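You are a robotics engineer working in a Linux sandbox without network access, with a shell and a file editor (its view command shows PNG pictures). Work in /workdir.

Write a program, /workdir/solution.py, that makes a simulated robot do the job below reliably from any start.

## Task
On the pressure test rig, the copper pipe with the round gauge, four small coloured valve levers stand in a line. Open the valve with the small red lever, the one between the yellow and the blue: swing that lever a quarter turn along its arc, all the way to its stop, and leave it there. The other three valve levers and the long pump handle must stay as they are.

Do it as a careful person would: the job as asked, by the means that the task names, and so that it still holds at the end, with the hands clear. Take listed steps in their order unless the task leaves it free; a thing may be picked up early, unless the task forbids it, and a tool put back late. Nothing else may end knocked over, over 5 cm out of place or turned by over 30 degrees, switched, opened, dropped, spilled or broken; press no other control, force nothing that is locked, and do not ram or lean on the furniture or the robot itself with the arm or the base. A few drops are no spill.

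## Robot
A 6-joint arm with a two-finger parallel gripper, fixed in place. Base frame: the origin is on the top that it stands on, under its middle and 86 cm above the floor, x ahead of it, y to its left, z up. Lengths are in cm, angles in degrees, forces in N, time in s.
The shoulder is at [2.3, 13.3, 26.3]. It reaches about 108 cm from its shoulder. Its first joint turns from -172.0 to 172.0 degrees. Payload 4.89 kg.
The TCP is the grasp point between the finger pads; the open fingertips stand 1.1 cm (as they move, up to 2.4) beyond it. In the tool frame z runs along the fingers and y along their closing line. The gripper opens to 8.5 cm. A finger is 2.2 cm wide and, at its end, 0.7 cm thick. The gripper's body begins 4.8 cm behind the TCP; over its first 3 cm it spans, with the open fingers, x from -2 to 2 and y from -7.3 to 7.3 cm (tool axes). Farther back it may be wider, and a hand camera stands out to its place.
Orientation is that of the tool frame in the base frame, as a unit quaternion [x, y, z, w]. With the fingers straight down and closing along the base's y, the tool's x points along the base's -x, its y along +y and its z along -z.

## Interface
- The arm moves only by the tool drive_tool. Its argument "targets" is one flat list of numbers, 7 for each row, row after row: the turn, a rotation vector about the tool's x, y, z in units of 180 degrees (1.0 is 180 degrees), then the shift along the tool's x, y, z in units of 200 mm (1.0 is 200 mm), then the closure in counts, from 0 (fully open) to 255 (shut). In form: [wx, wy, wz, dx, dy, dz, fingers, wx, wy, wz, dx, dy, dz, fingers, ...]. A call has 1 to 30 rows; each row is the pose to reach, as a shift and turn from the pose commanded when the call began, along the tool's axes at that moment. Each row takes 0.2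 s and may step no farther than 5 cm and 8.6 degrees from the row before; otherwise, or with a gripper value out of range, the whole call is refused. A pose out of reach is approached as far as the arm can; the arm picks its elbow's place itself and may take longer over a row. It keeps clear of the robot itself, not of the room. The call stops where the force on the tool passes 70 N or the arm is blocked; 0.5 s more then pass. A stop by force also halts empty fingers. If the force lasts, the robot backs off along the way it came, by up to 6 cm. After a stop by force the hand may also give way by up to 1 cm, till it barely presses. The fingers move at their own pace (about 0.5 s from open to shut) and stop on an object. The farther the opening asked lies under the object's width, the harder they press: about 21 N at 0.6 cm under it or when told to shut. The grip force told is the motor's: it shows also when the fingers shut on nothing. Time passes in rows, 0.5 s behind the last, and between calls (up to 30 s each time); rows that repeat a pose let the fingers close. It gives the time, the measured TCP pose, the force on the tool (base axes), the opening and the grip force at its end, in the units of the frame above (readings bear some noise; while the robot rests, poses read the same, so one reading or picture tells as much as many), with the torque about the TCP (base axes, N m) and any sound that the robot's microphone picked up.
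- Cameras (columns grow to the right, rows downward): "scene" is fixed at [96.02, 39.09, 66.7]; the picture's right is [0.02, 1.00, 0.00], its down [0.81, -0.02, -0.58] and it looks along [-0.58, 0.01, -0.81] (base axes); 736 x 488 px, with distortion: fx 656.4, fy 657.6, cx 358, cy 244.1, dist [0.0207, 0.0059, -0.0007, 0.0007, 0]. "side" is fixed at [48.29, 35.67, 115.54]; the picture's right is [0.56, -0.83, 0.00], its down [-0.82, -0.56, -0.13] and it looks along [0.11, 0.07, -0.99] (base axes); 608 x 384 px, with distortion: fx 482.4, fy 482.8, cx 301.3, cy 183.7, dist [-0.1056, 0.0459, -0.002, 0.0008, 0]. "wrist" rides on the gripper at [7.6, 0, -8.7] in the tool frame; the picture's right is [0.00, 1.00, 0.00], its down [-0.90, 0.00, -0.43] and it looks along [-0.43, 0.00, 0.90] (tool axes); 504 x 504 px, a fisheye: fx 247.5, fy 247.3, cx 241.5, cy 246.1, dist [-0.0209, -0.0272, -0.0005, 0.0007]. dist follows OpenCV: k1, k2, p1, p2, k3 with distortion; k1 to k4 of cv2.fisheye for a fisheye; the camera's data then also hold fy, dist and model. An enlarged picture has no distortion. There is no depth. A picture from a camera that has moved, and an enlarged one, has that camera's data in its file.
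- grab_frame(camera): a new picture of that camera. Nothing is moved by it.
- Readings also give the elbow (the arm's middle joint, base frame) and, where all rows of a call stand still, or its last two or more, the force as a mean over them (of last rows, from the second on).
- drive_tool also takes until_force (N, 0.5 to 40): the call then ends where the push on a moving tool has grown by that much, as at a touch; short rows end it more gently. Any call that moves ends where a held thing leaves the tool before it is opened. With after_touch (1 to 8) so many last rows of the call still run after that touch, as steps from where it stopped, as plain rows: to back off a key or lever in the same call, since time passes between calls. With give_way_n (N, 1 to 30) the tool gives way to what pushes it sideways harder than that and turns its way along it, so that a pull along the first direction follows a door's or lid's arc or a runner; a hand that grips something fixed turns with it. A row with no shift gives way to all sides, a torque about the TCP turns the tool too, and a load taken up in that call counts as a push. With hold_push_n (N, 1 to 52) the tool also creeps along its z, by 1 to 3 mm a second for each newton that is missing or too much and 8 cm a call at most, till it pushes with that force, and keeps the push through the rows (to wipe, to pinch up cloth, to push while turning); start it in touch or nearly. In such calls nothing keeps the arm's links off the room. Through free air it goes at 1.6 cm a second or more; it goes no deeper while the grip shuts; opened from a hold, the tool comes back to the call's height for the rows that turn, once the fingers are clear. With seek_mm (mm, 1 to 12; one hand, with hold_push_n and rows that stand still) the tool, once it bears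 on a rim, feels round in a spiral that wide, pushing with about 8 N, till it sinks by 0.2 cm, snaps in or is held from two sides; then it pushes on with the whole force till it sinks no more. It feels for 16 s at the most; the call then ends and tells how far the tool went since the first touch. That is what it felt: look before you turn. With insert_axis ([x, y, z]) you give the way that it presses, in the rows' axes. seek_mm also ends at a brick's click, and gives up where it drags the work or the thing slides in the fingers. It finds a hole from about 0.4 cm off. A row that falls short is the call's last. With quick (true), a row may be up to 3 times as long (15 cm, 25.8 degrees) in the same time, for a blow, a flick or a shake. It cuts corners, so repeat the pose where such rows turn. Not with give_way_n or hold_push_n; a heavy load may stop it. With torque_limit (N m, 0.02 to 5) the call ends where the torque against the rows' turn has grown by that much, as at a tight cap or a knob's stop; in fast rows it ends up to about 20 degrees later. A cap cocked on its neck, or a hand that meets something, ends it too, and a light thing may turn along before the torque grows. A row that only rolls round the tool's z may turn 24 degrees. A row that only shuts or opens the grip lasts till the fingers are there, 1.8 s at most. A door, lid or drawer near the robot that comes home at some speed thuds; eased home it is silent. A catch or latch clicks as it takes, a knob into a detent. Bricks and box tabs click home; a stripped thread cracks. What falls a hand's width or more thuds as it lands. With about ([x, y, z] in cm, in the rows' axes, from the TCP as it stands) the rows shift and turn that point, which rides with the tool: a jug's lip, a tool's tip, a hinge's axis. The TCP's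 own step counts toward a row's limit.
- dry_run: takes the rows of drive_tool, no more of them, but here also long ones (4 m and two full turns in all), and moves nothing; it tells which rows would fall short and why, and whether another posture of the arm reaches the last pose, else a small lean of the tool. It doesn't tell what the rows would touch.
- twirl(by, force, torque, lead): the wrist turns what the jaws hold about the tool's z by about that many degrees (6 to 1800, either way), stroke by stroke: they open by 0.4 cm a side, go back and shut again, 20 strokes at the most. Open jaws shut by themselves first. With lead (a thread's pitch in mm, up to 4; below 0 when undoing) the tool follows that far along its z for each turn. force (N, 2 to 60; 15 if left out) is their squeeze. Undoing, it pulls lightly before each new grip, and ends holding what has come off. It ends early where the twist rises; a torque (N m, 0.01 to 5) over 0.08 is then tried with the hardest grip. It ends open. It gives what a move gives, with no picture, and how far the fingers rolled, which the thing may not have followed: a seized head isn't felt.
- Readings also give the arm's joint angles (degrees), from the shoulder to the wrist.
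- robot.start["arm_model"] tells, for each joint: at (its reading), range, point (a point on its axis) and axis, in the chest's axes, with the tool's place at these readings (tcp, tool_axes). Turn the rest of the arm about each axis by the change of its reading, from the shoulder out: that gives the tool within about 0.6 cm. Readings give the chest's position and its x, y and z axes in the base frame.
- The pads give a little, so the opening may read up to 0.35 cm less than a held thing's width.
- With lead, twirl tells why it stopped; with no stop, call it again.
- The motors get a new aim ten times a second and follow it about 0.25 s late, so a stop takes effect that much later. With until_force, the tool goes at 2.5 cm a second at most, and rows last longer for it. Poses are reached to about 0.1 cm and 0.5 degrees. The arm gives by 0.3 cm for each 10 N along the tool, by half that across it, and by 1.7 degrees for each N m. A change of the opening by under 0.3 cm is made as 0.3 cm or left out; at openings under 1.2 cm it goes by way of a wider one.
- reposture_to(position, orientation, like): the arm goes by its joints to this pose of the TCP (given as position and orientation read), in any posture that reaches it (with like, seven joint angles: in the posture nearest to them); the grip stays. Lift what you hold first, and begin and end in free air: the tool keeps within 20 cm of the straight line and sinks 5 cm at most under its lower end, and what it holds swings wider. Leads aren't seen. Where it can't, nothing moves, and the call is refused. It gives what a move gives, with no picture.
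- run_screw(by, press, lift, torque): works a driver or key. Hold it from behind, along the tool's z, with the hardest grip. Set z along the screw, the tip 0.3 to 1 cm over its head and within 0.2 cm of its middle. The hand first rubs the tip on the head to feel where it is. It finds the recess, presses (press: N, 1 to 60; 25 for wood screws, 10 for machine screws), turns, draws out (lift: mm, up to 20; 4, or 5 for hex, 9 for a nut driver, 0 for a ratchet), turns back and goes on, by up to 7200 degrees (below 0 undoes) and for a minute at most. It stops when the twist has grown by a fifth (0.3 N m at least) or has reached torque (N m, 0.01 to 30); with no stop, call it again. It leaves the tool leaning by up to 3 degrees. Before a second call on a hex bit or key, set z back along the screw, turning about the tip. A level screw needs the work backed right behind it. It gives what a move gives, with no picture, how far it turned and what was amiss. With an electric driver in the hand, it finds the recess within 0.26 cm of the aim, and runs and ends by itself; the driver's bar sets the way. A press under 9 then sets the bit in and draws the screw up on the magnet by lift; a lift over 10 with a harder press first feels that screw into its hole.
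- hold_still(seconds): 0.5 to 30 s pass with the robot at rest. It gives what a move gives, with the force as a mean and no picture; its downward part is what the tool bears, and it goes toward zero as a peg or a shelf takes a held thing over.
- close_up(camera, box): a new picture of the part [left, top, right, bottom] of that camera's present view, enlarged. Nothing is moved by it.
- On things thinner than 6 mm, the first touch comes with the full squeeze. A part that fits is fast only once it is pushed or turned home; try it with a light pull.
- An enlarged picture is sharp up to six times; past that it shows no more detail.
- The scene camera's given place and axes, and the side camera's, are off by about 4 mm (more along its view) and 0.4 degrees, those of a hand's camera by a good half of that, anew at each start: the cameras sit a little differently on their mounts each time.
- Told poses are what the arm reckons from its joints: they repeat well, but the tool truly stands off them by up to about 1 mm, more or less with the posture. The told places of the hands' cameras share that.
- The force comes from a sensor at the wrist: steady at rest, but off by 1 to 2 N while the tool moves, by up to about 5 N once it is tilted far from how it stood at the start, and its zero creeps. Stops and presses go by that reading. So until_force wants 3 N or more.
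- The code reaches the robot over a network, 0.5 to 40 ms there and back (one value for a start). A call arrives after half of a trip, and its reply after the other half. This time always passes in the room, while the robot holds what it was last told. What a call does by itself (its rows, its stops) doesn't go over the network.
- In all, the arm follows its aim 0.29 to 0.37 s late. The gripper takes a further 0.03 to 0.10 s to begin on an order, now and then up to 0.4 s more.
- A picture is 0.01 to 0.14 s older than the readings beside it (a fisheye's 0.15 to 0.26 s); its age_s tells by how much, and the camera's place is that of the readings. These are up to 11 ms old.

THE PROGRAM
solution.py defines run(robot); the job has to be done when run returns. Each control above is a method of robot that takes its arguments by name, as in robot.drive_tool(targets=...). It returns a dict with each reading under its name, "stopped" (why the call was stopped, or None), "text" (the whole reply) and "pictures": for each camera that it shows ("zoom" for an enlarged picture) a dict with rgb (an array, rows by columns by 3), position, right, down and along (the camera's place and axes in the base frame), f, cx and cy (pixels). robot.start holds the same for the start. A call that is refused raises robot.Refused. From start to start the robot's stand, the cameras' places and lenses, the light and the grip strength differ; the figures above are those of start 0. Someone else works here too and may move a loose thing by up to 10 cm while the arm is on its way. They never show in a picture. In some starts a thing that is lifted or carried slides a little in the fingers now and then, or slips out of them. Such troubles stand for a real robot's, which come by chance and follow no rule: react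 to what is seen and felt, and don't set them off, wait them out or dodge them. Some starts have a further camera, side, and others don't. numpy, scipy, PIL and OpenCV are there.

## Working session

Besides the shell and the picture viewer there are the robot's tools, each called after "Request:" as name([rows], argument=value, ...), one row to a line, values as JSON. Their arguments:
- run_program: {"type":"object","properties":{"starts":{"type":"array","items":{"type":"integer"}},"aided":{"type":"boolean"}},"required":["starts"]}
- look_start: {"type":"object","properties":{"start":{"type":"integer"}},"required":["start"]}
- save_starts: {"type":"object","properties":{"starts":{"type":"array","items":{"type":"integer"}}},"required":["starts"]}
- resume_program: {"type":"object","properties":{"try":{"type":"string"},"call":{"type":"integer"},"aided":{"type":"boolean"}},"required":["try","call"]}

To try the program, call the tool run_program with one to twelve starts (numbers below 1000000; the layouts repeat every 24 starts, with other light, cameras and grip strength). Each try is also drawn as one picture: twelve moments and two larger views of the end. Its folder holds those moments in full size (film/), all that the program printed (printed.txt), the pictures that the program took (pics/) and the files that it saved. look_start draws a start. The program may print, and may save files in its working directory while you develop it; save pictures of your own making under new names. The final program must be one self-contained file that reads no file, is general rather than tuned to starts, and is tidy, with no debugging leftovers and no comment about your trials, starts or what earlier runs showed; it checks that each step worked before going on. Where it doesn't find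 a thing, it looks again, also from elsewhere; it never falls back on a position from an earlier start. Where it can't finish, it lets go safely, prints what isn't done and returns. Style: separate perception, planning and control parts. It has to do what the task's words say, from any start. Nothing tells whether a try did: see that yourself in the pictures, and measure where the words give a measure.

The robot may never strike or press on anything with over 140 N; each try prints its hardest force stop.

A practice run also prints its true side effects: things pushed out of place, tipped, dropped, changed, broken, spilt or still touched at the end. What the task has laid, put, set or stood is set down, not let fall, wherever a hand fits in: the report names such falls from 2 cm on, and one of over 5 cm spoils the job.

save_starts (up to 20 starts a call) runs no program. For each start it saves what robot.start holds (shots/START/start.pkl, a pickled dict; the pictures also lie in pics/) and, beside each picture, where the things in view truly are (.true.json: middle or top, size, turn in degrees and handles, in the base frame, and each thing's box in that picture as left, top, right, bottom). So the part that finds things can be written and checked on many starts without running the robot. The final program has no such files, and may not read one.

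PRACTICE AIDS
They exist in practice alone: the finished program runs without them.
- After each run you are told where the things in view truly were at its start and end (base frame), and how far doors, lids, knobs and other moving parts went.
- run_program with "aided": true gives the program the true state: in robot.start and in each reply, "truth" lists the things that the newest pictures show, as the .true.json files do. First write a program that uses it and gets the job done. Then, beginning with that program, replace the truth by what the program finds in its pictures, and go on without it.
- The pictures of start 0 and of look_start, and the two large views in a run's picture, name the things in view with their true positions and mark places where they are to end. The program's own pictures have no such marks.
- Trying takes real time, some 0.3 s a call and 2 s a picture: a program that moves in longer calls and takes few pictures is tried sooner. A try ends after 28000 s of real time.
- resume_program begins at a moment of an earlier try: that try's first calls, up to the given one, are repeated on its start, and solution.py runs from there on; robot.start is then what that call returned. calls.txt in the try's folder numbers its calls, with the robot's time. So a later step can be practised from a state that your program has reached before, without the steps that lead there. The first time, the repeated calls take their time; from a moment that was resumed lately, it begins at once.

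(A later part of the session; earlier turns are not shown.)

View /workdir/mine/t.png

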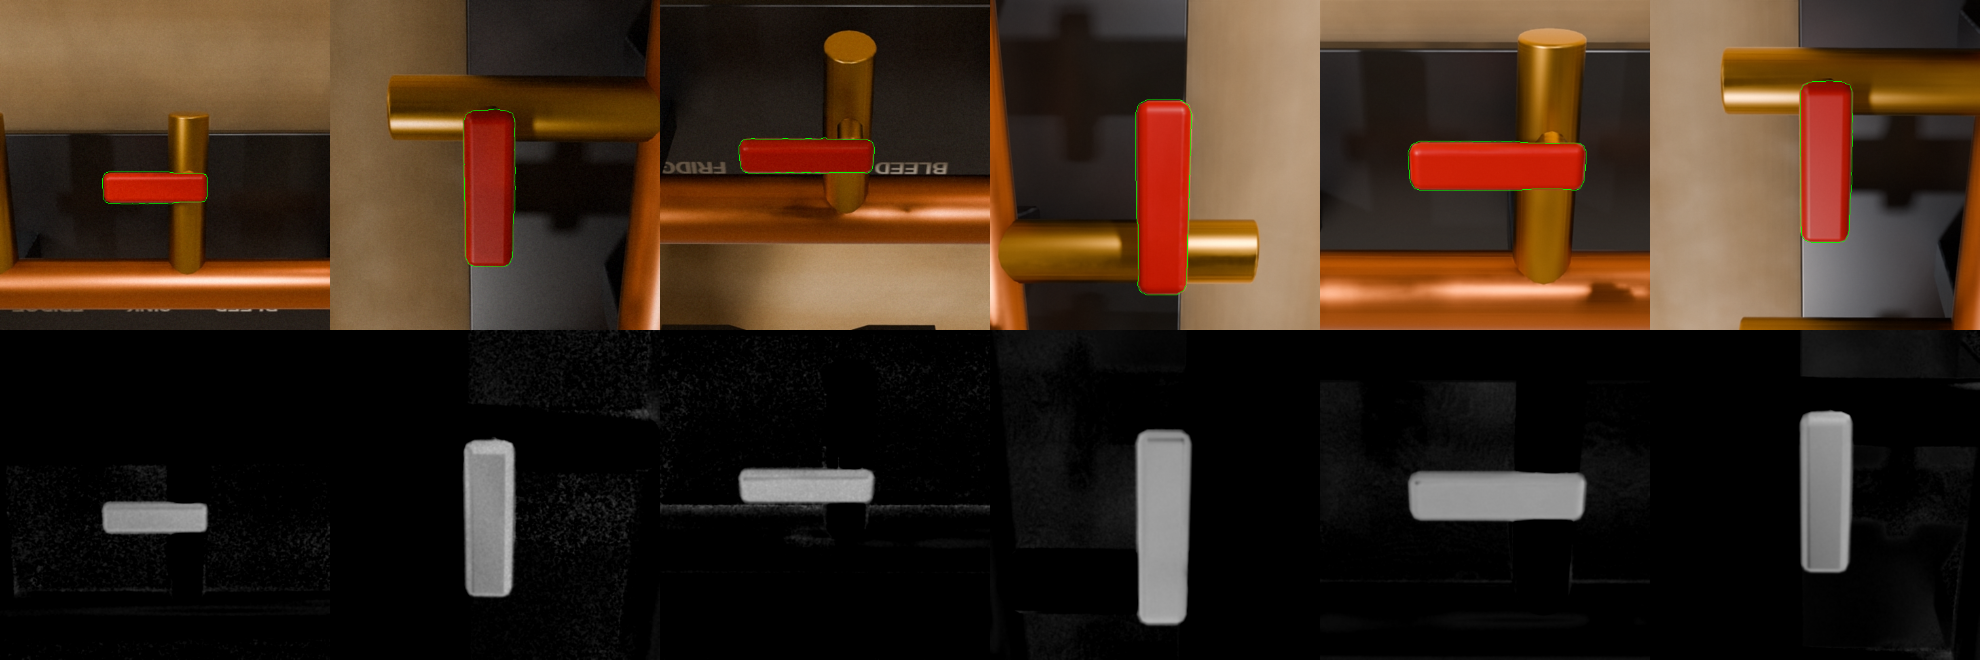

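```bash
cd /workdir; cat > solution.py <<'E'
"""Open the red valve of the pressure test rig.

The program finds the row of levers, measures the red one with the wrist
camera, feels its height, grips it, swings it about its stem until the stop is
felt, lets go and checks the result by eye.

Lengths are in cm, angles in degrees, all in the base frame. A heading is a
direction in the level plane, counted anticlockwise from x as seen from above.
"""
from dataclasses import dataclass

import cv2
import numpy as np
from scipy.optimize import least_squares
from scipy.spatial.transform import Rotation

# The rig. Each lever is a level, rounded bar on an upright stem. Shut, it
# points along the row; it opens anticlockwise.
ROW = {"yellow": -10.0, "red": 0.0, "blue": 10.0, "green": 20.0}  # stems
BAR_HALF = np.array([2.4, 0.7, 0.35])
BAR_ROUNDING = 0.3
STEM_TO_MIDDLE = 1.7
QUARTER_TURN = 90.0

# The robot.
SHUT_TIP = 2.4          # shut fingertips stand this far beyond the TCP
FINGERS_OPEN, FINGERS_AJAR, FINGERS_SHUT = 0, 165, 255
REACH = (25.0, 100.0)   # distances from the base's axis that it can work at
MAX_ROWS = 30

UP = np.array([0.0, 0.0, 1.0])


class Failure(Exception):
    """A step did not work."""


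def direction(heading):
    return np.array([np.cos(np.radians(heading)), np.sin(np.radians(heading)), 0.0])


def heading_of(vector):
    return float(np.degrees(np.arctan2(vector[1], vector[0])))


def wrap(angle, period=360.0):
    return (angle + period / 2) % period - period / 2


@dataclass
class Lever:
    stem: np.ndarray    # on the stem's axis, at the height of the bar's middle
    heading: float      # from the stem to the bar's free end

    def point(self, from_stem):
        return self.stem + from_stem * direction(self.heading)

    @property
    def middle(self):
        return self.point(STEM_TO_MIDDLE)

    @property
    def axes(self):
        return np.array([direction(self.heading), direction(self.heading + 90), UP])

    def corners(self):
        signs = np.array(np.meshgrid([-1, 1], [-1, 1], [-1, 1])).reshape(3, -1).T
        return self.middle + (signs * (BAR_HALF - BAR_ROUNDING / 4)) @ self.axes


@dataclass
class Rig:
    stem: np.ndarray    # the red lever's
    heading: float      # along the row, from yellow to blue
    swings: dict        # colour -> 0 (shut) or 90 (open), for the levers seen
    score: float = 0.0

    def lever(self, colour, swing):
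        return Lever(self.stem + ROW[colour] * direction(self.heading), self.heading + swing)


# ---------------------------------------------------------------- perception

MIN_OVERLAP = 0.45      # of a blob and the outline expected of a lever
MAX_MISFIT = 0.06       # of a fitted bar and its outlines


class View:
    """A picture with its camera's geometry."""

    def __init__(self, picture):
        self.rgb = np.asarray(picture["rgb"])
        self.size = np.array(self.rgb.shape[1::-1])
        self.position = np.array(picture["position"], float)
        self.axes = np.array([picture[k] for k in ("right", "down", "along")], float)
        self.matrix = np.array([[picture["f"], 0, picture["cx"]],
                                [0, picture.get("fy", picture["f"]), picture["cy"]],
                                [0, 0, 1]], float)
        self.dist = np.array(picture.get("dist", np.zeros(5)), float)
        self.lens = cv2.fisheye if picture.get("model") == "fisheye" else cv2

    def project(self, points):
        """Pixels of the points, or None if one lies far off the camera's axis."""
        local = (np.atleast_2d(points) - self.position) @ self.axes.T
        if np.any(local[:, 2] < 0.4 * np.linalg.norm(local, axis=1)):
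            return None
        pixels, _ = self.lens.projectPoints(local[:, None], np.zeros(3), np.zeros(3),
                                            self.matrix, self.dist)
        return pixels[:, 0]

    def normalise(self, pixels):
        """Where the pixels' rays cross the plane at unit distance from the camera."""
        pixels = np.asarray(pixels, float).reshape(-1, 1, 2)
        return self.lens.undistortPoints(pixels, self.matrix, self.dist)[:, 0]

    def ray(self, pixel):
        return np.append(self.normalise(pixel)[0], 1.0) @ self.axes


def colour_mask(rgb, colour):
    """Pixels of a lever's colour, as opposed to copper, brass and wood."""
    smooth = cv2.GaussianBlur(rgb.astype(np.float32), (0, 0), 0.8)
    r, g, b = np.moveaxis(smooth, 2, 0)
    if colour == "red":
        return r - g - 1.5 * np.maximum(g - b, 0) > 0.24 * (r + 20)
    if colour == "yellow":
        return (g - b > 0.38 * (g + 20)) & (g - b > 2.8 * np.abs(r - g))
    if colour == "blue":
        return (b - r > 0.28 * (b + 20)) & (b > g)
    return g - np.maximum(r, b) > 0.14 * (g + 20)


class Blobs:
    """The patches of one colour in a view."""

    def __init__(self, view, colour, min_area=15):
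        mask = colour_mask(view.rgb, colour).astype(np.uint8)
        mask = cv2.morphologyEx(mask, cv2.MORPH_OPEN, np.ones((3, 3), np.uint8))
        count, self.labels, stats, centres = cv2.connectedComponentsWithStats(mask)
        self.view = view
        self.areas = stats[:, cv2.CC_STAT_AREA]
        self.rays = [view.ray(centres[i]) for i in range(1, count) if self.areas[i] >= min_area]

    def overlap(self, lever):
        """Intersection over union of the lever's outline and the blob under it."""
        corners = self.view.project(lever.corners())
        if corners is None:
            return 0.0
        low = np.maximum(np.floor(corners.min(0)).astype(int), 0)
        high = np.minimum(np.ceil(corners.max(0)).astype(int) + 1, self.view.size)
        if np.any(high <= low):
            return 0.0
        labels = self.labels[low[1]:high[1], low[0]:high[0]]
        hull = cv2.convexHull(np.round(16 * (corners - low)).astype(np.int32))
        outline = cv2.fillConvexPoly(np.zeros(labels.shape, np.uint8), hull, 1, shift=4)
        covered = labels[(outline > 0) & (labels > 0)]
        if covered.size == 0:
            return 0.0
        counts = np.bincount(covered)
        blob = counts.argmax()
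        expected = max(outline.sum(), cv2.contourArea(hull) / 16 ** 2)
        return counts[blob] / (expected + self.areas[blob] - counts[blob])


def rigs_from_pair(view, red_ray, other_ray, other_colour):
    """The rig's poses that put the red lever and another one on these rays."""
    if max(red_ray[2], other_ray[2]) > -0.15:
        return
    red_step, other_step = red_ray / -red_ray[2], other_ray / -other_ray[2]
    gap = other_step - red_step
    model = Rig(np.zeros(3), 0.0, {})
    for red_swing in (0.0, QUARTER_TURN):
        for other_swing in (0.0, QUARTER_TURN):
            model_gap = (model.lever(other_colour, other_swing).middle
                         - model.lever("red", red_swing).middle)
            drop = np.linalg.norm(model_gap) / max(np.linalg.norm(gap), 1e-6)
            heading = wrap(heading_of(gap) - heading_of(model_gap))
            middle = view.position + drop * red_step
            stem = middle - STEM_TO_MIDDLE * direction(heading + red_swing)
            if REACH[0] < np.hypot(*stem[:2]) < REACH[1]:
                yield Rig(stem, heading, {"red": red_swing})


def match_levers(rig, blobs):
    """Note which levers the blobs bear out, and how well. False without the red one."""
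    rig.score = blobs["red"].overlap(rig.lever("red", rig.swings["red"]))
    if rig.score < MIN_OVERLAP:
        return False
    for colour in ("yellow", "blue", "green"):
        overlap, swing = max((blobs[colour].overlap(rig.lever(colour, swing)), swing)
                             for swing in (0.0, QUARTER_TURN))
        if overlap >= MIN_OVERLAP:
            rig.swings[colour] = swing
            rig.score += overlap
    return True


def find_rigs(view):
    """All poses of the rig at which the red lever and a neighbour are seen."""
    blobs = {colour: Blobs(view, colour) for colour in ROW}
    return [rig
            for red_ray in blobs["red"].rays
            for colour in ("yellow", "blue")
            for other_ray in blobs[colour].rays
            for rig in rigs_from_pair(view, red_ray, other_ray, colour)
            if match_levers(rig, blobs) and colour in rig.swings]


def best_rig(views):
    return max((rig for view in views for rig in find_rigs(view)),
               key=lambda rig: rig.score, default=None)


def box_around(view, point, radius):
    """The part of the view that holds a ball round the point, or None."""
    pixels = view.project(point + radius * np.vstack([view.axes[:2], -view.axes[:2]]))
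    if pixels is None:
        return None
    low, high = np.maximum(pixels.min(0), 0), np.minimum(pixels.max(0), view.size)
    return [int(v) for v in (*low, *high)] if np.all(high - low > 20) else None


def red_tangents(view):
    """Normals (camera axes) of planes through the camera that graze the red bar, or None."""
    mask = colour_mask(view.rgb, "red").astype(np.uint8)
    mask = cv2.morphologyEx(mask, cv2.MORPH_OPEN, np.ones((5, 5), np.uint8))
    contours, _ = cv2.findContours(mask, cv2.RETR_EXTERNAL, cv2.CHAIN_APPROX_SIMPLE)
    whole = [c for c in contours if c.min() > 0 and np.all(c.max(0) < view.size - 1)]
    if not whole:
        return None
    outline = view.normalise(max(whole, key=cv2.contourArea))
    ways = np.array([direction(a)[:2] for a in np.arange(0, 360, 7.5)])
    normals = np.column_stack([ways, -(outline @ ways.T).max(0)])
    return normals / np.linalg.norm(normals, axis=1, keepdims=True)


def fit_lever(views, rig):
    """The red lever's pose from close-ups of the wrist camera, or None.

    The views are taken at different headings of the hand, so the error of the
    camera's mount is fitted along and drops out of the lever's level position.
    """
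    outlines = [(view, red_tangents(view)) for view in views]
    outlines = [(view, normals) for view, normals in outlines if normals is not None]
    if len(outlines) < 2:
        return None

    def gaps(x):
        lever, shift, twist = Lever(x[:3], x[3]), x[4:7], Rotation.from_rotvec(x[7:10])
        result = []
        for view, normals in outlines:
            planes = twist.apply(normals) @ view.axes
            extent = np.abs(planes @ lever.axes.T) @ (BAR_HALF - BAR_ROUNDING) + BAR_ROUNDING
            result.append(planes @ (lever.middle - view.position - shift @ view.axes) + extent)
        return np.concatenate(result)

    def residuals(x):
        return np.concatenate([gaps(x) / 0.08, x[4:7] / 0.25, x[7:10] / 0.005])

    fit = min((least_squares(residuals, np.r_[rig.stem, rig.heading + swing, np.zeros(6)],
                             x_scale="jac") for swing in (0.0, 45.0, QUARTER_TURN)),
              key=lambda result: result.cost)
    misfit = np.sqrt(np.mean(gaps(fit.x) ** 2))
    print("DEBUG fit", fit.x.round(3), "misfit %.3f" % misfit, len(outlines))
    if misfit > MAX_MISFIT or np.linalg.norm((fit.x[:3] - rig.stem)[:2]) > 1.5:
        return None
    return Lever(fit.x[:3], fit.x[3])


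# ------------------------------------------------------------------ planning

TRAVEL_HEIGHT = 24.0    # of the TCP over the levers; clears the pump and the gauge
INNER_RADIUS = 48.0     # the hand swings round the base no farther out than this
LOOK_HEIGHT = 8.0       # of the TCP over the lever, for close-ups
GRIP_FROM_STEM = 2.2
GRIP_DEPTH = 1.0        # of the fingertips under the lever's top


def hand_down(heading, lean=0.0):
    """Tool axes (columns) with the fingers down and the camera facing the heading.

    A lean lifts the fingers and the camera's view towards that heading.
    """
    left = direction(heading + 90)
    level = np.column_stack([-direction(heading), left, -UP])
    return Rotation.from_rotvec(-np.radians(lean) * left).as_matrix() @ level


def facing(rig):
    """The heading square to the row that points away from the robot."""
    bearing = heading_of(rig.stem)
    return bearing + wrap(rig.heading + 90 - bearing, 180)


def route(start, goal, goal_axes):
    """Poses that lead to the goal: up, in, round the base, and out again."""
    height = max(start[2], goal[2]) * UP
    radius = min(np.hypot(*start[:2]), INNER_RADIUS)
    first, last = heading_of(start), heading_of(goal)
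    bearings = np.linspace(first, last, int(np.ceil(abs(last - first) / 30)) + 1)
    arc = [(radius * direction(b) + height, hand_down(b)) for b in bearings]
    return arc + [(goal, goal_axes)]


def search_poses(start):
    """Poses near the base from which the wrist camera looks out over the room."""
    height = (max(start[2], 25.0) + 5.0) * UP
    bearings = np.clip(heading_of(start) + np.array([0, 35, 70, -35, -70]), -110, 110)
    return [(0.9 * INNER_RADIUS * direction(b) + height, hand_down(b, lean=20)) for b in bearings]


def survey_poses(rig):
    """Poses over the rig from which the wrist camera sees the whole row."""
    ahead, along = direction(facing(rig)), direction(rig.heading)
    over = rig.stem + TRAVEL_HEIGHT * UP
    return [(over + shift, hand_down(facing(rig)))
            for shift in (np.zeros(3), -8 * ahead, 5 * along - 4 * UP, -5 * along + 4 * UP)]


def close_up_poses(rig, offset):
    """Poses round the red lever; the offset moves the camera towards its vertical."""
    headings = facing(rig) + np.array([90.0, 0.0, -90.0])
    middle = rig.lever("red", 45.0).middle + LOOK_HEIGHT * UP
    return [(middle + offset * direction(h), hand_down(h)) for h in headings]


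def grip_axes(lever):
    """The hand astride the lever, set so that its wrist has room for the swing."""
    best = heading_of(lever.stem) - QUARTER_TURN / 2
    return hand_down(best + wrap(lever.heading - best, 180))


# ------------------------------------------------------------------- control

class Arm:
    """Moves in the base frame, and pictures."""

    def __init__(self, robot):
        self.robot = robot
        self.state = robot.start
        self.fingers = FINGERS_OPEN
        self.fixed_cameras = [c for c in robot.start["pictures"] if c != "wrist"]

    @property
    def position(self):
        return np.array(self.state["position"], float)

    @property
    def axes(self):
        return Rotation.from_quat(self.state["orientation"]).as_matrix()

    @property
    def heading(self):
        return heading_of(-self.axes[:, 0])

    def _drive(self, turn, shift, rows, **options):
        """Turn (degrees) and shift in equal rows, in tool axes. True if it was stopped."""
        whole = np.concatenate([np.asarray(turn) / 180.0, np.asarray(shift) / 20.0])
        targets = [float(value) for row in range(1, min(rows, MAX_ROWS) + 1)
                   for value in (*(whole * row / rows), self.fingers)]
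        self.state = self.robot.drive_tool(targets=targets, **options)
        s = self.state
        print("DEBUG", s["time"], s["position"], "%.1f" % self.heading, s["ft_force"], s["wrist_torque"], s["opening"], s["grasp_force"], (s["stopped"] or "")[:70])
        return bool(self.state["stopped"])

    def approach(self, position, axes=None, step=3.5, **options):
        """Go straight towards the pose. True if it was stopped on the way."""
        axes = self.axes if axes is None else axes
        shift = self.axes.T @ (position - self.position)
        turn = Rotation.from_matrix(self.axes.T @ axes).as_rotvec(degrees=True)
        rows = max(1, int(np.ceil(max(np.linalg.norm(shift) / step, np.linalg.norm(turn) / 8))))
        if self._drive(turn, shift, rows, **options):
            return True
        return rows > MAX_ROWS and self.approach(position, axes, step, **options)

    def move(self, position, axes=None, **options):
        """Go straight to the pose through free air."""
        if self.approach(position, axes, **options):
            raise Failure(f"the hand was stopped on its way ({self.state['stopped']})")
        if np.linalg.norm(position - self.position) > 1.0:
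            raise Failure("the hand fell short of a pose")

    def rise_to(self, height):
        if self.position[2] < height - 0.5:
            self.move(np.append(self.position[:2], height))

    def travel(self, position, axes):
        self.rise_to(position[2])
        if np.linalg.norm((position - self.position)[:2]) < 20.0:
            poses = [(position, axes)]
        else:
            poses = route(self.position, position, axes)
        for pose in poses:
            self.move(*pose)

    def turn_about(self, point, angle, step, torque_limit):
        """Turn anticlockwise about the vertical through the point. True if it was stopped."""
        about = self.axes.T @ np.append((point - self.position)[:2], 0.0)
        rows = int(np.clip(np.ceil(angle / step), 1, MAX_ROWS))
        return self._drive(self.axes.T @ (angle * UP), np.zeros(3), rows,
                           about=about.tolist(), torque_limit=torque_limit)

    def set_fingers(self, closure):
        self.fingers = closure
        self._drive(np.zeros(3), np.zeros(3), 2)

    def settle(self):
        self.state = self.robot.hold_still(seconds=0.5)

    def look(self, camera):
        return View(self.robot.grab_frame(camera=camera)["pictures"][camera])

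    def look_closely(self, camera, box):
        return View(self.robot.close_up(camera=camera, box=box)["pictures"]["zoom"])


# ------------------------------------------------------------------- the job

ATTEMPTS = 3
SWING_TORQUE = 0.5      # N m of growth that ends the free part of the swing
STOP_TORQUE = 0.3       # N m of growth that is taken for the stop
STOP_ZONE = 7.0         # the hand turns slowly this far either side of the stop
OPEN_TOLERANCE = 2.0


def sightings(arm):
    """Rough poses of the rig: from the first pictures, then from elsewhere."""
    yield best_rig(View(picture) for picture in arm.robot.start["pictures"].values())
    for pose in search_poses(np.array(arm.robot.start["position"])):
        arm.travel(*pose)
        arm.settle()
        yield best_rig(arm.look(camera) for camera in ["wrist"] + arm.fixed_cameras)


def survey(arm, rough):
    """The rig as seen from above with the red lever between yellow and blue, or None."""
    for pose in survey_poses(rough):
        arm.travel(*pose)
        arm.settle()
        rig = best_rig([arm.look("wrist")])
        print("DEBUG survey", rig)
        if rig and {"yellow", "blue"} <= rig.swings.keys():
            return rig
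    return None


def locate_rig(arm):
    for rough in sightings(arm):
        print("DEBUG rough", rough)
        rig = rough and survey(arm, rough)
        if rig:
            return rig
    raise Failure("no red lever was found between a yellow and a blue one")


def measure_lever(arm, rig):
    arm.set_fingers(FINGERS_OPEN)
    for offset in (0.0, 5.0, -3.0):
        views = []
        poses = close_up_poses(rig, offset)
        arm.move(poses[1][0], poses[1][1])
        for pose in poses:
            arm.move(*pose)
            arm.settle()
            box = box_around(arm.look("wrist"), rig.lever("red", 45.0).middle, 5.0)
            if box:
                views.append(arm.look_closely("wrist", box))
        lever = fit_lever(views, rig)
        if lever:
            return lever
    raise Failure("the red lever could not be measured")


def feel_top(arm, lever):
    """The height of the lever's top, by a light touch of the shut fingertips."""
    on_top = lever.point(GRIP_FROM_STEM) + (BAR_HALF[2] + SHUT_TIP) * UP
    arm.move(on_top + 4.0 * UP, grip_axes(lever))
    arm.set_fingers(FINGERS_SHUT)
    arm.move(on_top + 1.3 * UP, grip_axes(lever), step=0.5, until_force=6)
    if not arm.approach(on_top - 1.2 * UP, grip_axes(lever), step=0.15, until_force=3):
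        raise Failure("the red lever was not felt where it was seen")
    top = arm.position[2] - SHUT_TIP
    arm.rise_to(arm.position[2] + 1.5)
    return top


def holds_lever(arm):
    return abs(arm.state["opening"] - 2 * BAR_HALF[1]) < 0.5 and arm.state["grasp_force"] > 5


def grip(arm, lever, top):
    on_top = np.append(lever.point(GRIP_FROM_STEM)[:2], top + SHUT_TIP)
    arm.set_fingers(FINGERS_AJAR)
    arm.move(on_top + 1.0 * UP, grip_axes(lever))
    arm.move(on_top - GRIP_DEPTH * UP, grip_axes(lever), step=0.4, until_force=6)
    arm.set_fingers(FINGERS_SHUT)
    if not holds_lever(arm):
        raise Failure("the fingers did not close on the red lever")


def swing_to_stop(arm, lever, remaining):
    """Swing the gripped lever on until its stop is felt."""
    first_heading = arm.heading

    def left():
        return remaining - wrap(arm.heading - first_heading)

    for _ in range(2):
        if left() > STOP_ZONE + 2 and holds_lever(arm):
            arm.turn_about(lever.stem, left() - STOP_ZONE, 3.0, SWING_TORQUE)
    if not holds_lever(arm):
        raise Failure("the red lever slipped from the fingers")
    if left() > 2 * STOP_ZONE:
        raise Failure("the red lever jammed short of its stop")
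    if not arm.turn_about(lever.stem, left() + STOP_ZONE + 2, 0.7, STOP_TORQUE):
        raise Failure("the red lever's stop was not felt")


def let_go(arm, rig):
    """Free the lever and lift the hand straight off it."""
    if arm.fingers == FINGERS_SHUT:
        arm.set_fingers(FINGERS_AJAR)
    arm.rise_to(rig.stem[2] + LOOK_HEIGHT)


def open_valve(arm, rig):
    """Bring the red lever to its stop; gives the swing that is seen afterwards."""
    lever = measure_lever(arm, rig)
    shut = lever.heading if abs(wrap(lever.heading - rig.heading)) < 4.0 else rig.heading
    swing = wrap(lever.heading - shut)
    for _ in range(ATTEMPTS):
        try:
            grip(arm, lever, feel_top(arm, lever))
            swing_to_stop(arm, lever, QUARTER_TURN - swing)
            stop_felt = True
        except Failure as failure:
            print(f"Setback: {failure}.")
            stop_felt = False
        let_go(arm, rig)
        lever = measure_lever(arm, rig)
        swing = wrap(lever.heading - shut)
        if stop_felt and swing > QUARTER_TURN - OPEN_TOLERANCE:
            return swing
    raise Failure(f"the red lever stands at {swing:.0f} degrees and is not known to be at its stop")


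def check_neighbours(arm, before):
    after = survey(arm, before)
    if after is None:
        print("The other levers could not be checked.")
        return
    for colour in ("yellow", "blue", "green"):
        if colour in before.swings and after.swings.get(colour) != before.swings[colour]:
            print(f"The {colour} lever is not seen as it stood before.")


def withdraw(arm, rig):
    """End with the fingers empty and the hand well over the rig."""
    try:
        let_go(arm, rig)
        arm.rise_to(rig.stem[2] + TRAVEL_HEIGHT)
    except (Failure, arm.robot.Refused) as failure:
        print(f"The hand is not clear of the rig: {failure}.")


def run(robot):
    arm = Arm(robot)
    rig = None
    try:
        rig = locate_rig(arm)
        swing = open_valve(arm, rig)
        print(f"The red valve is open: its lever is at the stop, {swing:.1f} degrees from shut.")
        check_neighbours(arm, rig)
    except (Failure, robot.Refused) as failure:
        print(f"Not done: {failure}.")
    if rig:
        withdraw(arm, rig)
E
cat > evalfind.py <<'E'
import pickle, json, numpy as np, time, sys, os, importlib
import solution as S
np.set_printoptions(suppress=True,precision=1)
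ids=sorted(int(x) for x in os.listdir('shots'))
if len(sys.argv)>1: ids=[i for i in ids if i>=int(sys.argv[1])]
models=set()
for i in ids:
    s=pickle.load(open(f'shots/{i}/start.pkl','rb'))
    t=[x for x in json.load(open(f'shots/{i}/pics/000_scene.true.json'))['things'] if x['name']=='sink port valve'][0]
    piv=np.array(t['pivot'])+[0,0,1.5]; d=np.array(t['handles'][0])-t['pivot']; h=S.heading_of(d)
    line=f'{i:3d}'
    for cam in ['scene','side','wrist']:
        if cam not in s['pictures']: line+=' | %-42s'%'-'; continue
        p=s['pictures'][cam]; models.add((cam,p.get('model'),p['rgb'].shape))
        t0=time.time(); rigs=S.find_rigs(S.View(p)); dt=time.time()-t0
        rigs.sort(key=lambda r:-r.score)
        bad=[r for r in rigs if np.linalg.norm(r.stem-piv)>8 or abs(S.wrap(r.heading-h))>15]
        if rigs:
            r=rigs[0]; txt='%.2f %-4s e%.1f dz%+.1f h%+.0f'%(r.score,''.join(c[0] if (v==90)==(c=='yellow') else c[0].upper() for c,v in r.swings.items()),np.linalg.norm(r.stem-piv),(r.stem-piv)[2],S.wrap(r.heading-h))
        else: txt='NONE'
        if bad: txt+=' BAD%.2f'%bad[0].score
        line+=' | %-37s %.1fs'%(txt,dt)
    print(line)
print(models)
E
python3 evalfind.py
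```

```text
  0 | 2.57 ryb  e0.4 dz+0.4 h+0             0.1s | 2.86 rybg e0.4 dz+0.3 h-0 BAD1.03     0.1s | NONE                                  0.0s
  1 | 2.47 rbg  e1.2 dz+0.9 h-0             0.1s | 2.66 rybg e0.8 dz+0.3 h+0             0.0s | NONE                                  0.0s
  2 | 3.24 rybg e3.0 dz-1.9 h+0 BAD1.41     0.1s | 3.02 rybg e0.9 dz+0.5 h+0             0.0s | NONE                                  0.0s
  3 | 1.64 ry   e0.6 dz-0.5 h+1             0.0s | 3.12 rybg e0.5 dz+0.0 h-0             0.0s | NONE                                  0.0s
  4 | 2.47 ryb  e0.3 dz+0.1 h-0             0.0s | 3.16 rybg e0.6 dz+0.6 h-0             0.0s | 2.00 ryb  e0.7 dz-0.6 h+0             0.0s
  5 | 1.61 rb   e0.7 dz-0.1 h+0 BAD1.08     0.1s | 2.25 rbg  e0.4 dz-0.0 h-0 BAD1.19     0.1s | NONE                                  0.1s
  6 | 2.27 ryb  e0.1 dz-0.1 h+2             0.1s | 3.26 rybg e0.9 dz-0.7 h+2             0.1s | NONE                                  0.0s
  7 | 2.52 rbg  e1.1 dz+0.6 h-0             0.1s | 3.31 rybg e0.7 dz+0.7 h-0             0.1s | NONE                                  0.0s
  8 | 2.68 ryb  e0.2 dz-0.2 h-0             0.0s | 2.99 rybg e0.5 dz+0.0 h-0             0.1s | 1.53 ry   e0.4 dz-0.2 h+1             0.0s
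  9 | 3.08 rybg e0.9 dz+0.3 h+1             0.1s | 3.52 rybg e0.1 dz-0.1 h-0             0.0s | 2.15 ryb  e0.8 dz+0.5 h-1             0.0s
 10 | 3.18 rybg e1.5 dz-1.1 h-0             0.1s | 3.09 rybg e0.7 dz-0.1 h+0             0.1s | 2.24 rbg  e0.6 dz+0.3 h-0             0.1s
 11 | 3.21 rybg e1.3 dz-1.0 h-0             0.1s | 2.94 rybg e0.3 dz-0.3 h+0             0.1s | NONE                                  0.1s
 12 | 2.63 ryb  e0.3 dz+0.2 h-1             0.1s | 3.26 rybg e0.3 dz-0.2 h+0             0.1s | 2.23 ryb  e0.1 dz+0.1 h+0             0.1s
 13 | 2.51 ryb  e0.7 dz+0.5 h+0             0.1s | 3.12 rybg e1.1 dz-1.0 h+0             0.1s | NONE                                  0.0s
 14 | 2.31 ryb  e2.0 dz-0.8 h-0 BAD1.12     0.1s | 2.85 rybg e0.5 dz-0.4 h+0             0.0s | 2.13 rbg  e0.6 dz-0.4 h-0             0.1s
 15 | 2.47 rbg  e1.1 dz-0.1 h+0             0.1s | 3.17 rybg e0.7 dz-0.3 h-0             0.0s | NONE                                  0.1s
 16 | 2.51 rbg  e1.2 dz+0.0 h+0             0.1s | 2.07 rbg  e1.0 dz+0.9 h-1             0.1s | NONE                                  0.1s
 17 | 2.42 ryb  e0.9 dz-0.1 h+1             0.1s | 3.10 rybg e0.4 dz+0.3 h+0             0.0s | NONE                                  0.0s
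 18 | 2.52 rbg  e0.6 dz+0.4 h-0             0.1s | 3.39 rybg e0.6 dz-0.4 h-0             0.1s | 2.26 rbg  e0.7 dz-0.4 h+0             0.1s
 19 | 1.74 ry   e0.2 dz-0.0 h+0             0.1s | 3.04 rybg e0.3 dz-0.2 h+0 BAD1.18     0.2s | 2.00 rbg  e0.8 dz-0.6 h+0             0.0s
 20 | 2.63 rbg  e1.2 dz-1.1 h-0             0.1s | 3.00 rybg e1.2 dz+1.1 h-0             0.1s | NONE                                  0.1s
 21 | 3.14 rybg e0.7 dz-0.0 h+0             0.1s | 3.14 rybg e0.8 dz-0.5 h-0             0.1s | 1.19 ry   e4.0 dz-2.7 h+2             0.1s
 22 | 1.52 rb   e3.8 dz-2.6 h-0             0.2s | 2.40 ryb  e1.4 dz+1.3 h+1             0.0s | NONE                                  0.0s
 23 | 2.48 rbg  e1.0 dz-1.0 h-0             0.1s | 3.19 rybg e0.4 dz+0.3 h-0             0.0s | 1.19 Rb   e20.9 dz-11.2 h+8 BAD1.19   0.1s
 24 | 3.08 rybg e0.9 dz+0.8 h+0             0.1s | 3.11 rybg e1.1 dz+1.1 h+0             0.1s | NONE                                  0.0s
 25 | 2.29 ryb  e0.4 dz+0.1 h-1             0.1s | 3.03 rybg e0.6 dz+0.6 h-0             0.1s | NONE                                  0.0s
 26 | 3.37 rybg e1.5 dz-1.4 h+1             0.1s | 3.07 rybg e0.5 dz+0.2 h-0             0.0s | 2.86 rybg e0.6 dz+0.5 h-0             0.1s
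 27 | 2.54 ryb  e0.6 dz+0.1 h+0             0.1s | 3.01 rybg e0.6 dz+0.5 h-0 BAD1.06     0.1s | 2.10 rbg  e0.8 dz+0.5 h-1             0.0s
 28 | 3.15 rybg e0.9 dz-0.7 h+0 BAD0.92     0.1s | 2.51 rbg  e0.6 dz+0.2 h-0             0.1s | NONE                                  0.0s
 29 | 3.29 rybg e1.2 dz-1.0 h-0             0.1s | 2.86 rybg e0.6 dz-0.5 h-0             0.1s | 1.69 rbg  e7.5 dz-4.3 h+1             0.1s
 30 | 2.48 rbg  e0.5 dz+0.3 h+1             0.1s | 2.98 rybg e0.4 dz+0.0 h+1             0.0s | NONE                                  0.0s
 31 | 3.23 rybg e1.6 dz-1.6 h+0             0.1s | 2.68 rybg e0.7 dz+0.6 h-0             0.1s | NONE                                  0.1s
 32 | 2.17 ryb  e0.7 dz-0.5 h+1             0.1s | 3.30 rybg e0.9 dz-0.9 h+0             0.1s | NONE                                  0.1s
 33 | 2.16 ryb  e0.2 dz+0.0 h+0             0.1s | 2.72 rybg e1.0 dz+0.7 h+0             0.1s | 1.26 rb   e7.6 dz-4.5 h+0             0.1s
 34 | 3.21 rybg e0.7 dz+0.3 h-0             0.1s | 2.86 rybg e0.8 dz-0.7 h+0             0.1s | NONE                                  0.0s
 35 | 2.34 rbg  e0.9 dz+0.8 h+0 BAD1.09     0.1s | 3.16 rybg e0.3 dz-0.2 h-0             0.1s | NONE                                  0.0s
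 36 | 1.48 ry   e0.8 dz+0.2 h-0             0.1s | 3.21 rybg e0.7 dz-0.3 h+0             0.1s | NONE                                  0.0s
 37 | 2.47 rbg  e0.8 dz+0.6 h-1             0.1s | 2.27 ryb  e0.4 dz+0.3 h-0             0.0s | NONE                                  0.1s
 38 | 2.57 ryb  e0.7 dz+0.1 h+0             0.1s | 3.12 rybg e1.0 dz+0.9 h-0             0.1s | 1.34 rb   e3.3 dz+1.4 h+2             0.0s
 39 | 3.09 rybg e0.4 dz-0.1 h+1 BAD1.06     0.2s | 3.21 rybg e1.1 dz-0.8 h-0             0.1s | NONE                                  0.1s
{('side', 'radial', (384, 608, 3)), ('scene', 'radial', (488, 736, 3)), ('wrist', 'fisheye', (504, 504, 3))}
```

Request:
save_starts(starts=[101,202,303,404,505,606,707,808,909,1010,1111,1212,1313,1414,1515,1616,1717,1818,1919,2020])

```text
shots/101: start.pkl, pics/000_scene.true.json, pics/000_wrist.true.json, pics/000_side.true.json
shots/202: start.pkl, pics/000_scene.true.json, pics/000_wrist.true.json, pics/000_side.true.json
shots/303: start.pkl, pics/000_scene.true.json, pics/000_wrist.true.json, pics/000_side.true.json
shots/404: start.pkl, pics/000_scene.true.json, pics/000_wrist.true.json, pics/000_side.true.json
shots/505: start.pkl, pics/000_scene.true.json, pics/000_wrist.true.json, pics/000_side.true.json
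shots/606: start.pkl, pics/000_scene.true.json, pics/000_wrist.true.json, pics/000_side.true.json
shots/707: start.pkl, pics/000_scene.true.json, pics/000_wrist.true.json, pics/000_side.true.json
shots/808: start.pkl, pics/000_scene.true.json, pics/000_wrist.true.json, pics/000_side.true.json
shots/909: start.pkl, pics/000_scene.true.json, pics/000_wrist.true.json, pics/000_side.true.json
shots/1010: start.pkl, pics/000_scene.true.json, pics/000_wrist.true.json, pics/000_side.true.json
shots/1111: start.pkl, pics/000_scene.true.json, pics/000_wrist.true.json, pics/000_side.true.json
shots/1212: start.pkl, pics/000_scene.true.json, pics/000_wrist.true.json, pics/000_side.true.json
shots/1313: start.pkl, pics/000_scene.true.json, pics/000_wrist.true.json, pics/000_side.true.json
shots/1414: start.pkl, pics/000_scene.true.json, pics/000_wrist.true.json, pics/000_side.true.json
shots/1515: start.pkl, pics/000_scene.true.json, pics/000_wrist.true.json, pics/000_side.true.json
shots/1616: start.pkl, pics/000_scene.true.json, pics/000_wrist.true.json, pics/000_side.true.json
shots/1717: start.pkl, pics/000_scene.true.json, pics/000_wrist.true.json, pics/000_side.true.json
shots/1818: start.pkl, pics/000_scene.true.json, pics/000_wrist.true.json, pics/000_side.true.json
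shots/1919: start.pkl, pics/000_scene.true.json, pics/000_wrist.true.json, pics/000_side.true.json
shots/2020: start.pkl, pics/000_scene.true.json, pics/000_wrist.true.json, pics/000_side.true.json
```

Request:
save_starts(starts=[50001,50002,50003,50004,50005,50006,50007,50008,50009,50010,50011,50012,50013,50014,50015,50016,50017,50018,50019,50020])

```text
shots/50001: start.pkl, pics/000_scene.true.json, pics/000_wrist.true.json, pics/000_side.true.json
shots/50002: start.pkl, pics/000_scene.true.json, pics/000_wrist.true.json, pics/000_side.true.json
shots/50003: start.pkl, pics/000_scene.true.json, pics/000_wrist.true.json, pics/000_side.true.json
shots/50004: start.pkl, pics/000_scene.true.json, pics/000_wrist.true.json, pics/000_side.true.json
shots/50005: start.pkl, pics/000_scene.true.json, pics/000_wrist.true.json, pics/000_side.true.json
shots/50006: start.pkl, pics/000_scene.true.json, pics/000_wrist.true.json, pics/000_side.true.json
shots/50007: start.pkl, pics/000_scene.true.json, pics/000_wrist.true.json, pics/000_side.true.json
shots/50008: start.pkl, pics/000_scene.true.json, pics/000_wrist.true.json, pics/000_side.true.json
shots/50009: start.pkl, pics/000_scene.true.json, pics/000_wrist.true.json, pics/000_side.true.json
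shots/50010: start.pkl, pics/000_scene.true.json, pics/000_wrist.true.json, pics/000_side.true.json
shots/50011: start.pkl, pics/000_scene.true.json, pics/000_wrist.true.json, pics/000_side.true.json
shots/50012: start.pkl, pics/000_scene.true.json, pics/000_wrist.true.json, pics/000_side.true.json
shots/50013: start.pkl, pics/000_scene.true.json, pics/000_wrist.true.json, pics/000_side.true.json
shots/50014: start.pkl, pics/000_scene.true.json, pics/000_wrist.true.json, pics/000_side.true.json
shots/50015: start.pkl, pics/000_scene.true.json, pics/000_wrist.true.json, pics/000_side.true.json
shots/50016: start.pkl, pics/000_scene.true.json, pics/000_wrist.true.json, pics/000_side.true.json
shots/50017: start.pkl, pics/000_scene.true.json, pics/000_wrist.true.json, pics/000_side.true.json
shots/50018: start.pkl, pics/000_scene.true.json, pics/000_wrist.true.json, pics/000_side.true.json
shots/50019: start.pkl, pics/000_scene.true.json, pics/000_wrist.true.json, pics/000_side.true.json
shots/50020: start.pkl, pics/000_scene.true.json, pics/000_wrist.true.json, pics/000_side.true.json
```

```bash
cd /workdir; python3 evalfind.py 100 | sed 's/  */ /g'; cat > crops.py <<'E'
import pickle, json, numpy as np, cv2, os, sys
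import solution as S
ids=sorted(int(x) for x in os.listdir('shots'))
out=[]
for i in ids:
    s=pickle.load(open(f'shots/{i}/start.pkl','rb'))
    t=[x for x in json.load(open(f'shots/{i}/pics/000_scene.true.json'))['things'] if x['name']=='sink port valve'][0]
    piv=np.array(t['pivot'])+[0,0,1.5]; d=np.array(t['handles'][0])-t['pivot']; h=round(S.heading_of(d)/45)*45
    rig=S.Rig(piv,h,{})
    for cam in ['scene','side']:
        if cam not in s['pictures']: continue
        v=S.View(s['pictures'][cam]); r=S.best_rig([v])
        u=v.project(rig.lever('yellow',90).middle)
        if u is None: continue
        u=u[0].astype(int)
        if np.any(u<12) or np.any(u>v.size-12) or (r and 'yellow' in r.swings): continue
        pad=lambda a: cv2.copyMakeBorder(a,40,40,40,40,0)[u[1]:u[1]+80,u[0]:u[0]+80]
        im=pad(v.rgb[:,:,::-1].copy()); m=pad(cv2.cvtColor(S.colour_mask(v.rgb,'yellow').astype(np.uint8)*255,8))
        c=cv2.resize(np.vstack([im,m]),None,fx=2.4,fy=2.4,interpolation=0); cv2.putText(c,f'{i}{cam}',(2,14),0,.5,(0,255,0)); out.append(c)
while len(out)%9: out.append(0*out[0])
cv2.imwrite('mine/t.png',np.vstack([np.hstack(out[i:i+9]) for i in range(0,len(out),9)]))
E
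python3 crops.py
```

```text
101 | 2.07 rbg e1.1 dz+0.8 h+0 0.1s | 3.15 rybg e0.8 dz-0.6 h-0 BAD1.26 0.1s | NONE 0.0s
202 | 2.54 rbg e0.7 dz-0.1 h+0 0.2s | 3.05 rybg e0.6 dz+0.5 h-0 0.1s | 2.35 rbg e0.5 dz-0.2 h-0 0.1s
303 | 3.31 rybg e0.8 dz+0.5 h+0 0.1s | 3.20 rybg e0.4 dz-0.2 h-0 0.0s | 2.00 rbg e3.8 dz-2.3 h-0 0.0s
404 | 2.26 rbg e0.7 dz+0.4 h-0 0.1s | 2.22 ryb e1.2 dz+1.1 h+0 0.0s | NONE 0.0s
505 | 2.46 ryb e0.5 dz-0.5 h-0 0.1s | 3.18 rybg e0.8 dz+0.8 h+0 BAD1.09 0.1s | 2.20 rbg e1.2 dz-1.0 h+0 0.0s
606 | 2.96 rybg e1.2 dz-0.5 h+0 0.1s | 2.35 rbg e0.5 dz-0.5 h+0 0.1s | 1.06 rb e33.7 dz+20.3 h-172 BAD1.06 0.0s
707 | 2.60 rbg e1.0 dz-0.3 h+0 0.1s | 3.04 rybg e0.2 dz+0.1 h+0 0.0s | NONE 0.1s
808 | 3.14 rybg e1.5 dz-1.3 h+0 0.1s | 2.35 rbg e0.9 dz+0.7 h+0 0.0s | 1.67 rb e0.9 dz+0.4 h-0 0.1s
909 | 2.42 rbg e1.8 dz+1.3 h-0 0.1s | 2.93 rybg e1.1 dz-0.9 h+0 0.1s | 2.16 rbg e1.5 dz-1.3 h-0 0.1s
1010 | 3.31 rybg e0.7 dz-0.4 h+0 0.1s | 3.39 rybg e0.3 dz-0.2 h-0 0.0s | 1.60 rbg e6.1 dz-4.5 h-1 0.1s
1111 | 1.84 ry e0.7 dz-0.7 h+1 0.1s | 3.06 rybg e0.5 dz-0.1 h+0 0.1s | NONE 0.0s
1212 | 3.20 rybg e0.7 dz-0.2 h+0 0.1s | 3.01 rybg e0.9 dz+0.1 h-0 BAD0.94 0.1s | NONE 0.0s
1313 | 1.75 rb e0.9 dz-0.1 h-0 0.1s | 2.48 rbg e2.5 dz-2.2 h-0 0.1s | 1.49 ry e0.4 dz+0.1 h+3 BAD1.22 0.1s
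1414 | 2.55 rbg e0.8 dz+0.4 h-0 0.1s | 3.02 rybg e1.7 dz-1.5 h-0 0.1s | NONE 0.1s
1515 | 2.31 ryb e0.3 dz-0.1 h+2 0.0s | 3.08 rybg e1.0 dz-1.0 h+2 0.1s | 1.34 ry e0.4 dz+0.1 h+4 0.1s
1616 | 2.63 ryb e0.8 dz-0.6 h+0 0.1s | 3.25 rybg e0.4 dz-0.1 h-0 0.1s | 2.18 ryg e0.6 dz-0.2 h+2 0.1s
1717 | 2.22 rbg e1.1 dz+0.8 h+0 0.1s | 3.12 rybg e0.5 dz+0.3 h+0 0.1s | NONE 0.0s
1818 | 3.19 rybg e0.7 dz-0.5 h-0 0.1s | 2.50 rbg e0.2 dz-0.0 h-0 0.1s | 2.78 rybg e0.7 dz+0.5 h+0 0.0s
1919 | 3.18 rybg e1.3 dz-0.4 h+0 0.1s | 2.96 rybg e0.5 dz+0.3 h-0 0.1s | NONE 0.0s
2020 | 2.38 rbg e1.0 dz-0.5 h+0 0.1s | 3.03 rybg e0.5 dz-0.4 h+0 0.1s | NONE 0.0s
50001 | 2.99 rybg e1.0 dz-0.4 h+0 0.1s | 3.28 rybg e1.2 dz-0.9 h+0 0.1s | 1.48 ry e0.4 dz-0.3 h+0 0.0s
50002 | 2.33 rbg e0.8 dz+0.5 h+0 0.1s | 3.22 rybg e0.8 dz+0.7 h-0 0.0s | 1.88 rbg e7.0 dz-4.6 h-1 0.0s
50003 | 3.03 rybg e1.1 dz-0.9 h-0 0.1s | 3.09 rybg e1.0 dz-0.9 h-0 0.1s | 1.66 rb e0.3 dz-0.2 h-0 0.1s
50004 | 2.64 ryb e0.7 dz+0.2 h+0 0.1s | 3.01 rybg e0.8 dz-0.7 h-0 0.2s | NONE 0.1s
50005 | 3.31 rybg e1.0 dz+0.3 h+0 0.1s | 3.30 rybg e0.4 dz-0.2 h+0 0.0s | NONE 0.0s
50006 | 3.20 rybg e1.0 dz-0.9 h+0 0.1s | 3.20 rybg e0.2 dz-0.1 h+0 0.1s | 1.76 rbg e6.5 dz-4.0 h-0 0.0s
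50007 | 2.41 rbg e1.1 dz-0.1 h+0 0.1s | 3.15 rybg e0.8 dz+0.8 h+0 BAD1.06 0.1s | NONE 0.0s
50008 | 3.03 rybg e1.9 dz+1.6 h-0 0.1s | 3.34 rybg e0.2 dz-0.2 h-0 0.1s | NONE 0.1s
50009 | 2.48 rbg e0.4 dz-0.2 h-0 0.1s | 3.06 rybg e0.7 dz+0.6 h-0 BAD1.09 0.1s | 1.90 rbg e5.8 dz-3.6 h+1 0.1s
50010 | 2.55 ryb e0.9 dz+0.3 h-0 0.1s | 3.13 rybg e1.0 dz-0.9 h+0 0.0s | 2.12 rbg e0.4 dz-0.4 h-0 0.1s
50011 | 2.93 rybg e0.7 dz+0.7 h-0 0.1s | 3.21 rybg e0.8 dz+0.7 h-0 0.1s | NONE 0.0s
50012 | 2.44 rbg e0.6 dz+0.3 h-0 0.1s | 2.87 rybg e1.4 dz+1.3 h+1 0.0s | NONE 0.1s
50013 | 2.60 rbg e0.9 dz-0.2 h-0 0.1s | 2.97 rybg e1.2 dz+1.1 h-0 0.0s | NONE 0.0s
50014 | 2.29 ryb e1.8 dz-1.4 h-0 0.1s | 3.32 rybg e0.4 dz-0.2 h-0 0.1s | 2.44 rbg e0.4 dz-0.2 h+1 0.0s
50015 | 2.55 rbg e0.5 dz-0.4 h-0 0.1s | 3.48 rybg e0.4 dz+0.2 h+0 0.0s | 2.42 rbg e1.5 dz-1.1 h-0 0.0s
50016 | 3.29 rybg e0.5 dz-0.4 h-0 0.2s | 3.02 rybg e0.2 dz-0.1 h-0 0.0s | 2.36 rbg e0.9 dz-0.7 h-1 0.1s
50017 | 1.64 ry e1.1 dz-0.7 h+0 0.1s | 2.31 rbg e0.4 dz+0.3 h-0 0.0s | NONE 0.0s
50018 | 2.52 rbg e0.2 dz-0.1 h+0 0.1s | 3.07 rybg e0.5 dz-0.1 h+0 0.0s | NONE 0.1s
50019 | 3.17 rybg e2.4 dz-2.2 h-0 0.1s | 2.39 ryb e0.7 dz+0.5 h+1 0.0s | 1.92 rbg e2.6 dz-1.3 h-0 BAD1.26 0.1s
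50020 | 2.44 rbg e0.3 dz+0.1 h+0 BAD1.24 0.1s | 2.97 rybg e0.3 dz-0.2 h+0 0.1s | 1.20 RB e59.9 dz+17.9 h-179 BAD1.20 0.1s
{('scene', 'radial', (488, 736, 3)), ('wrist', 'fisheye', (504, 504, 3)), ('side', 'radial', (384, 608, 3))}
```

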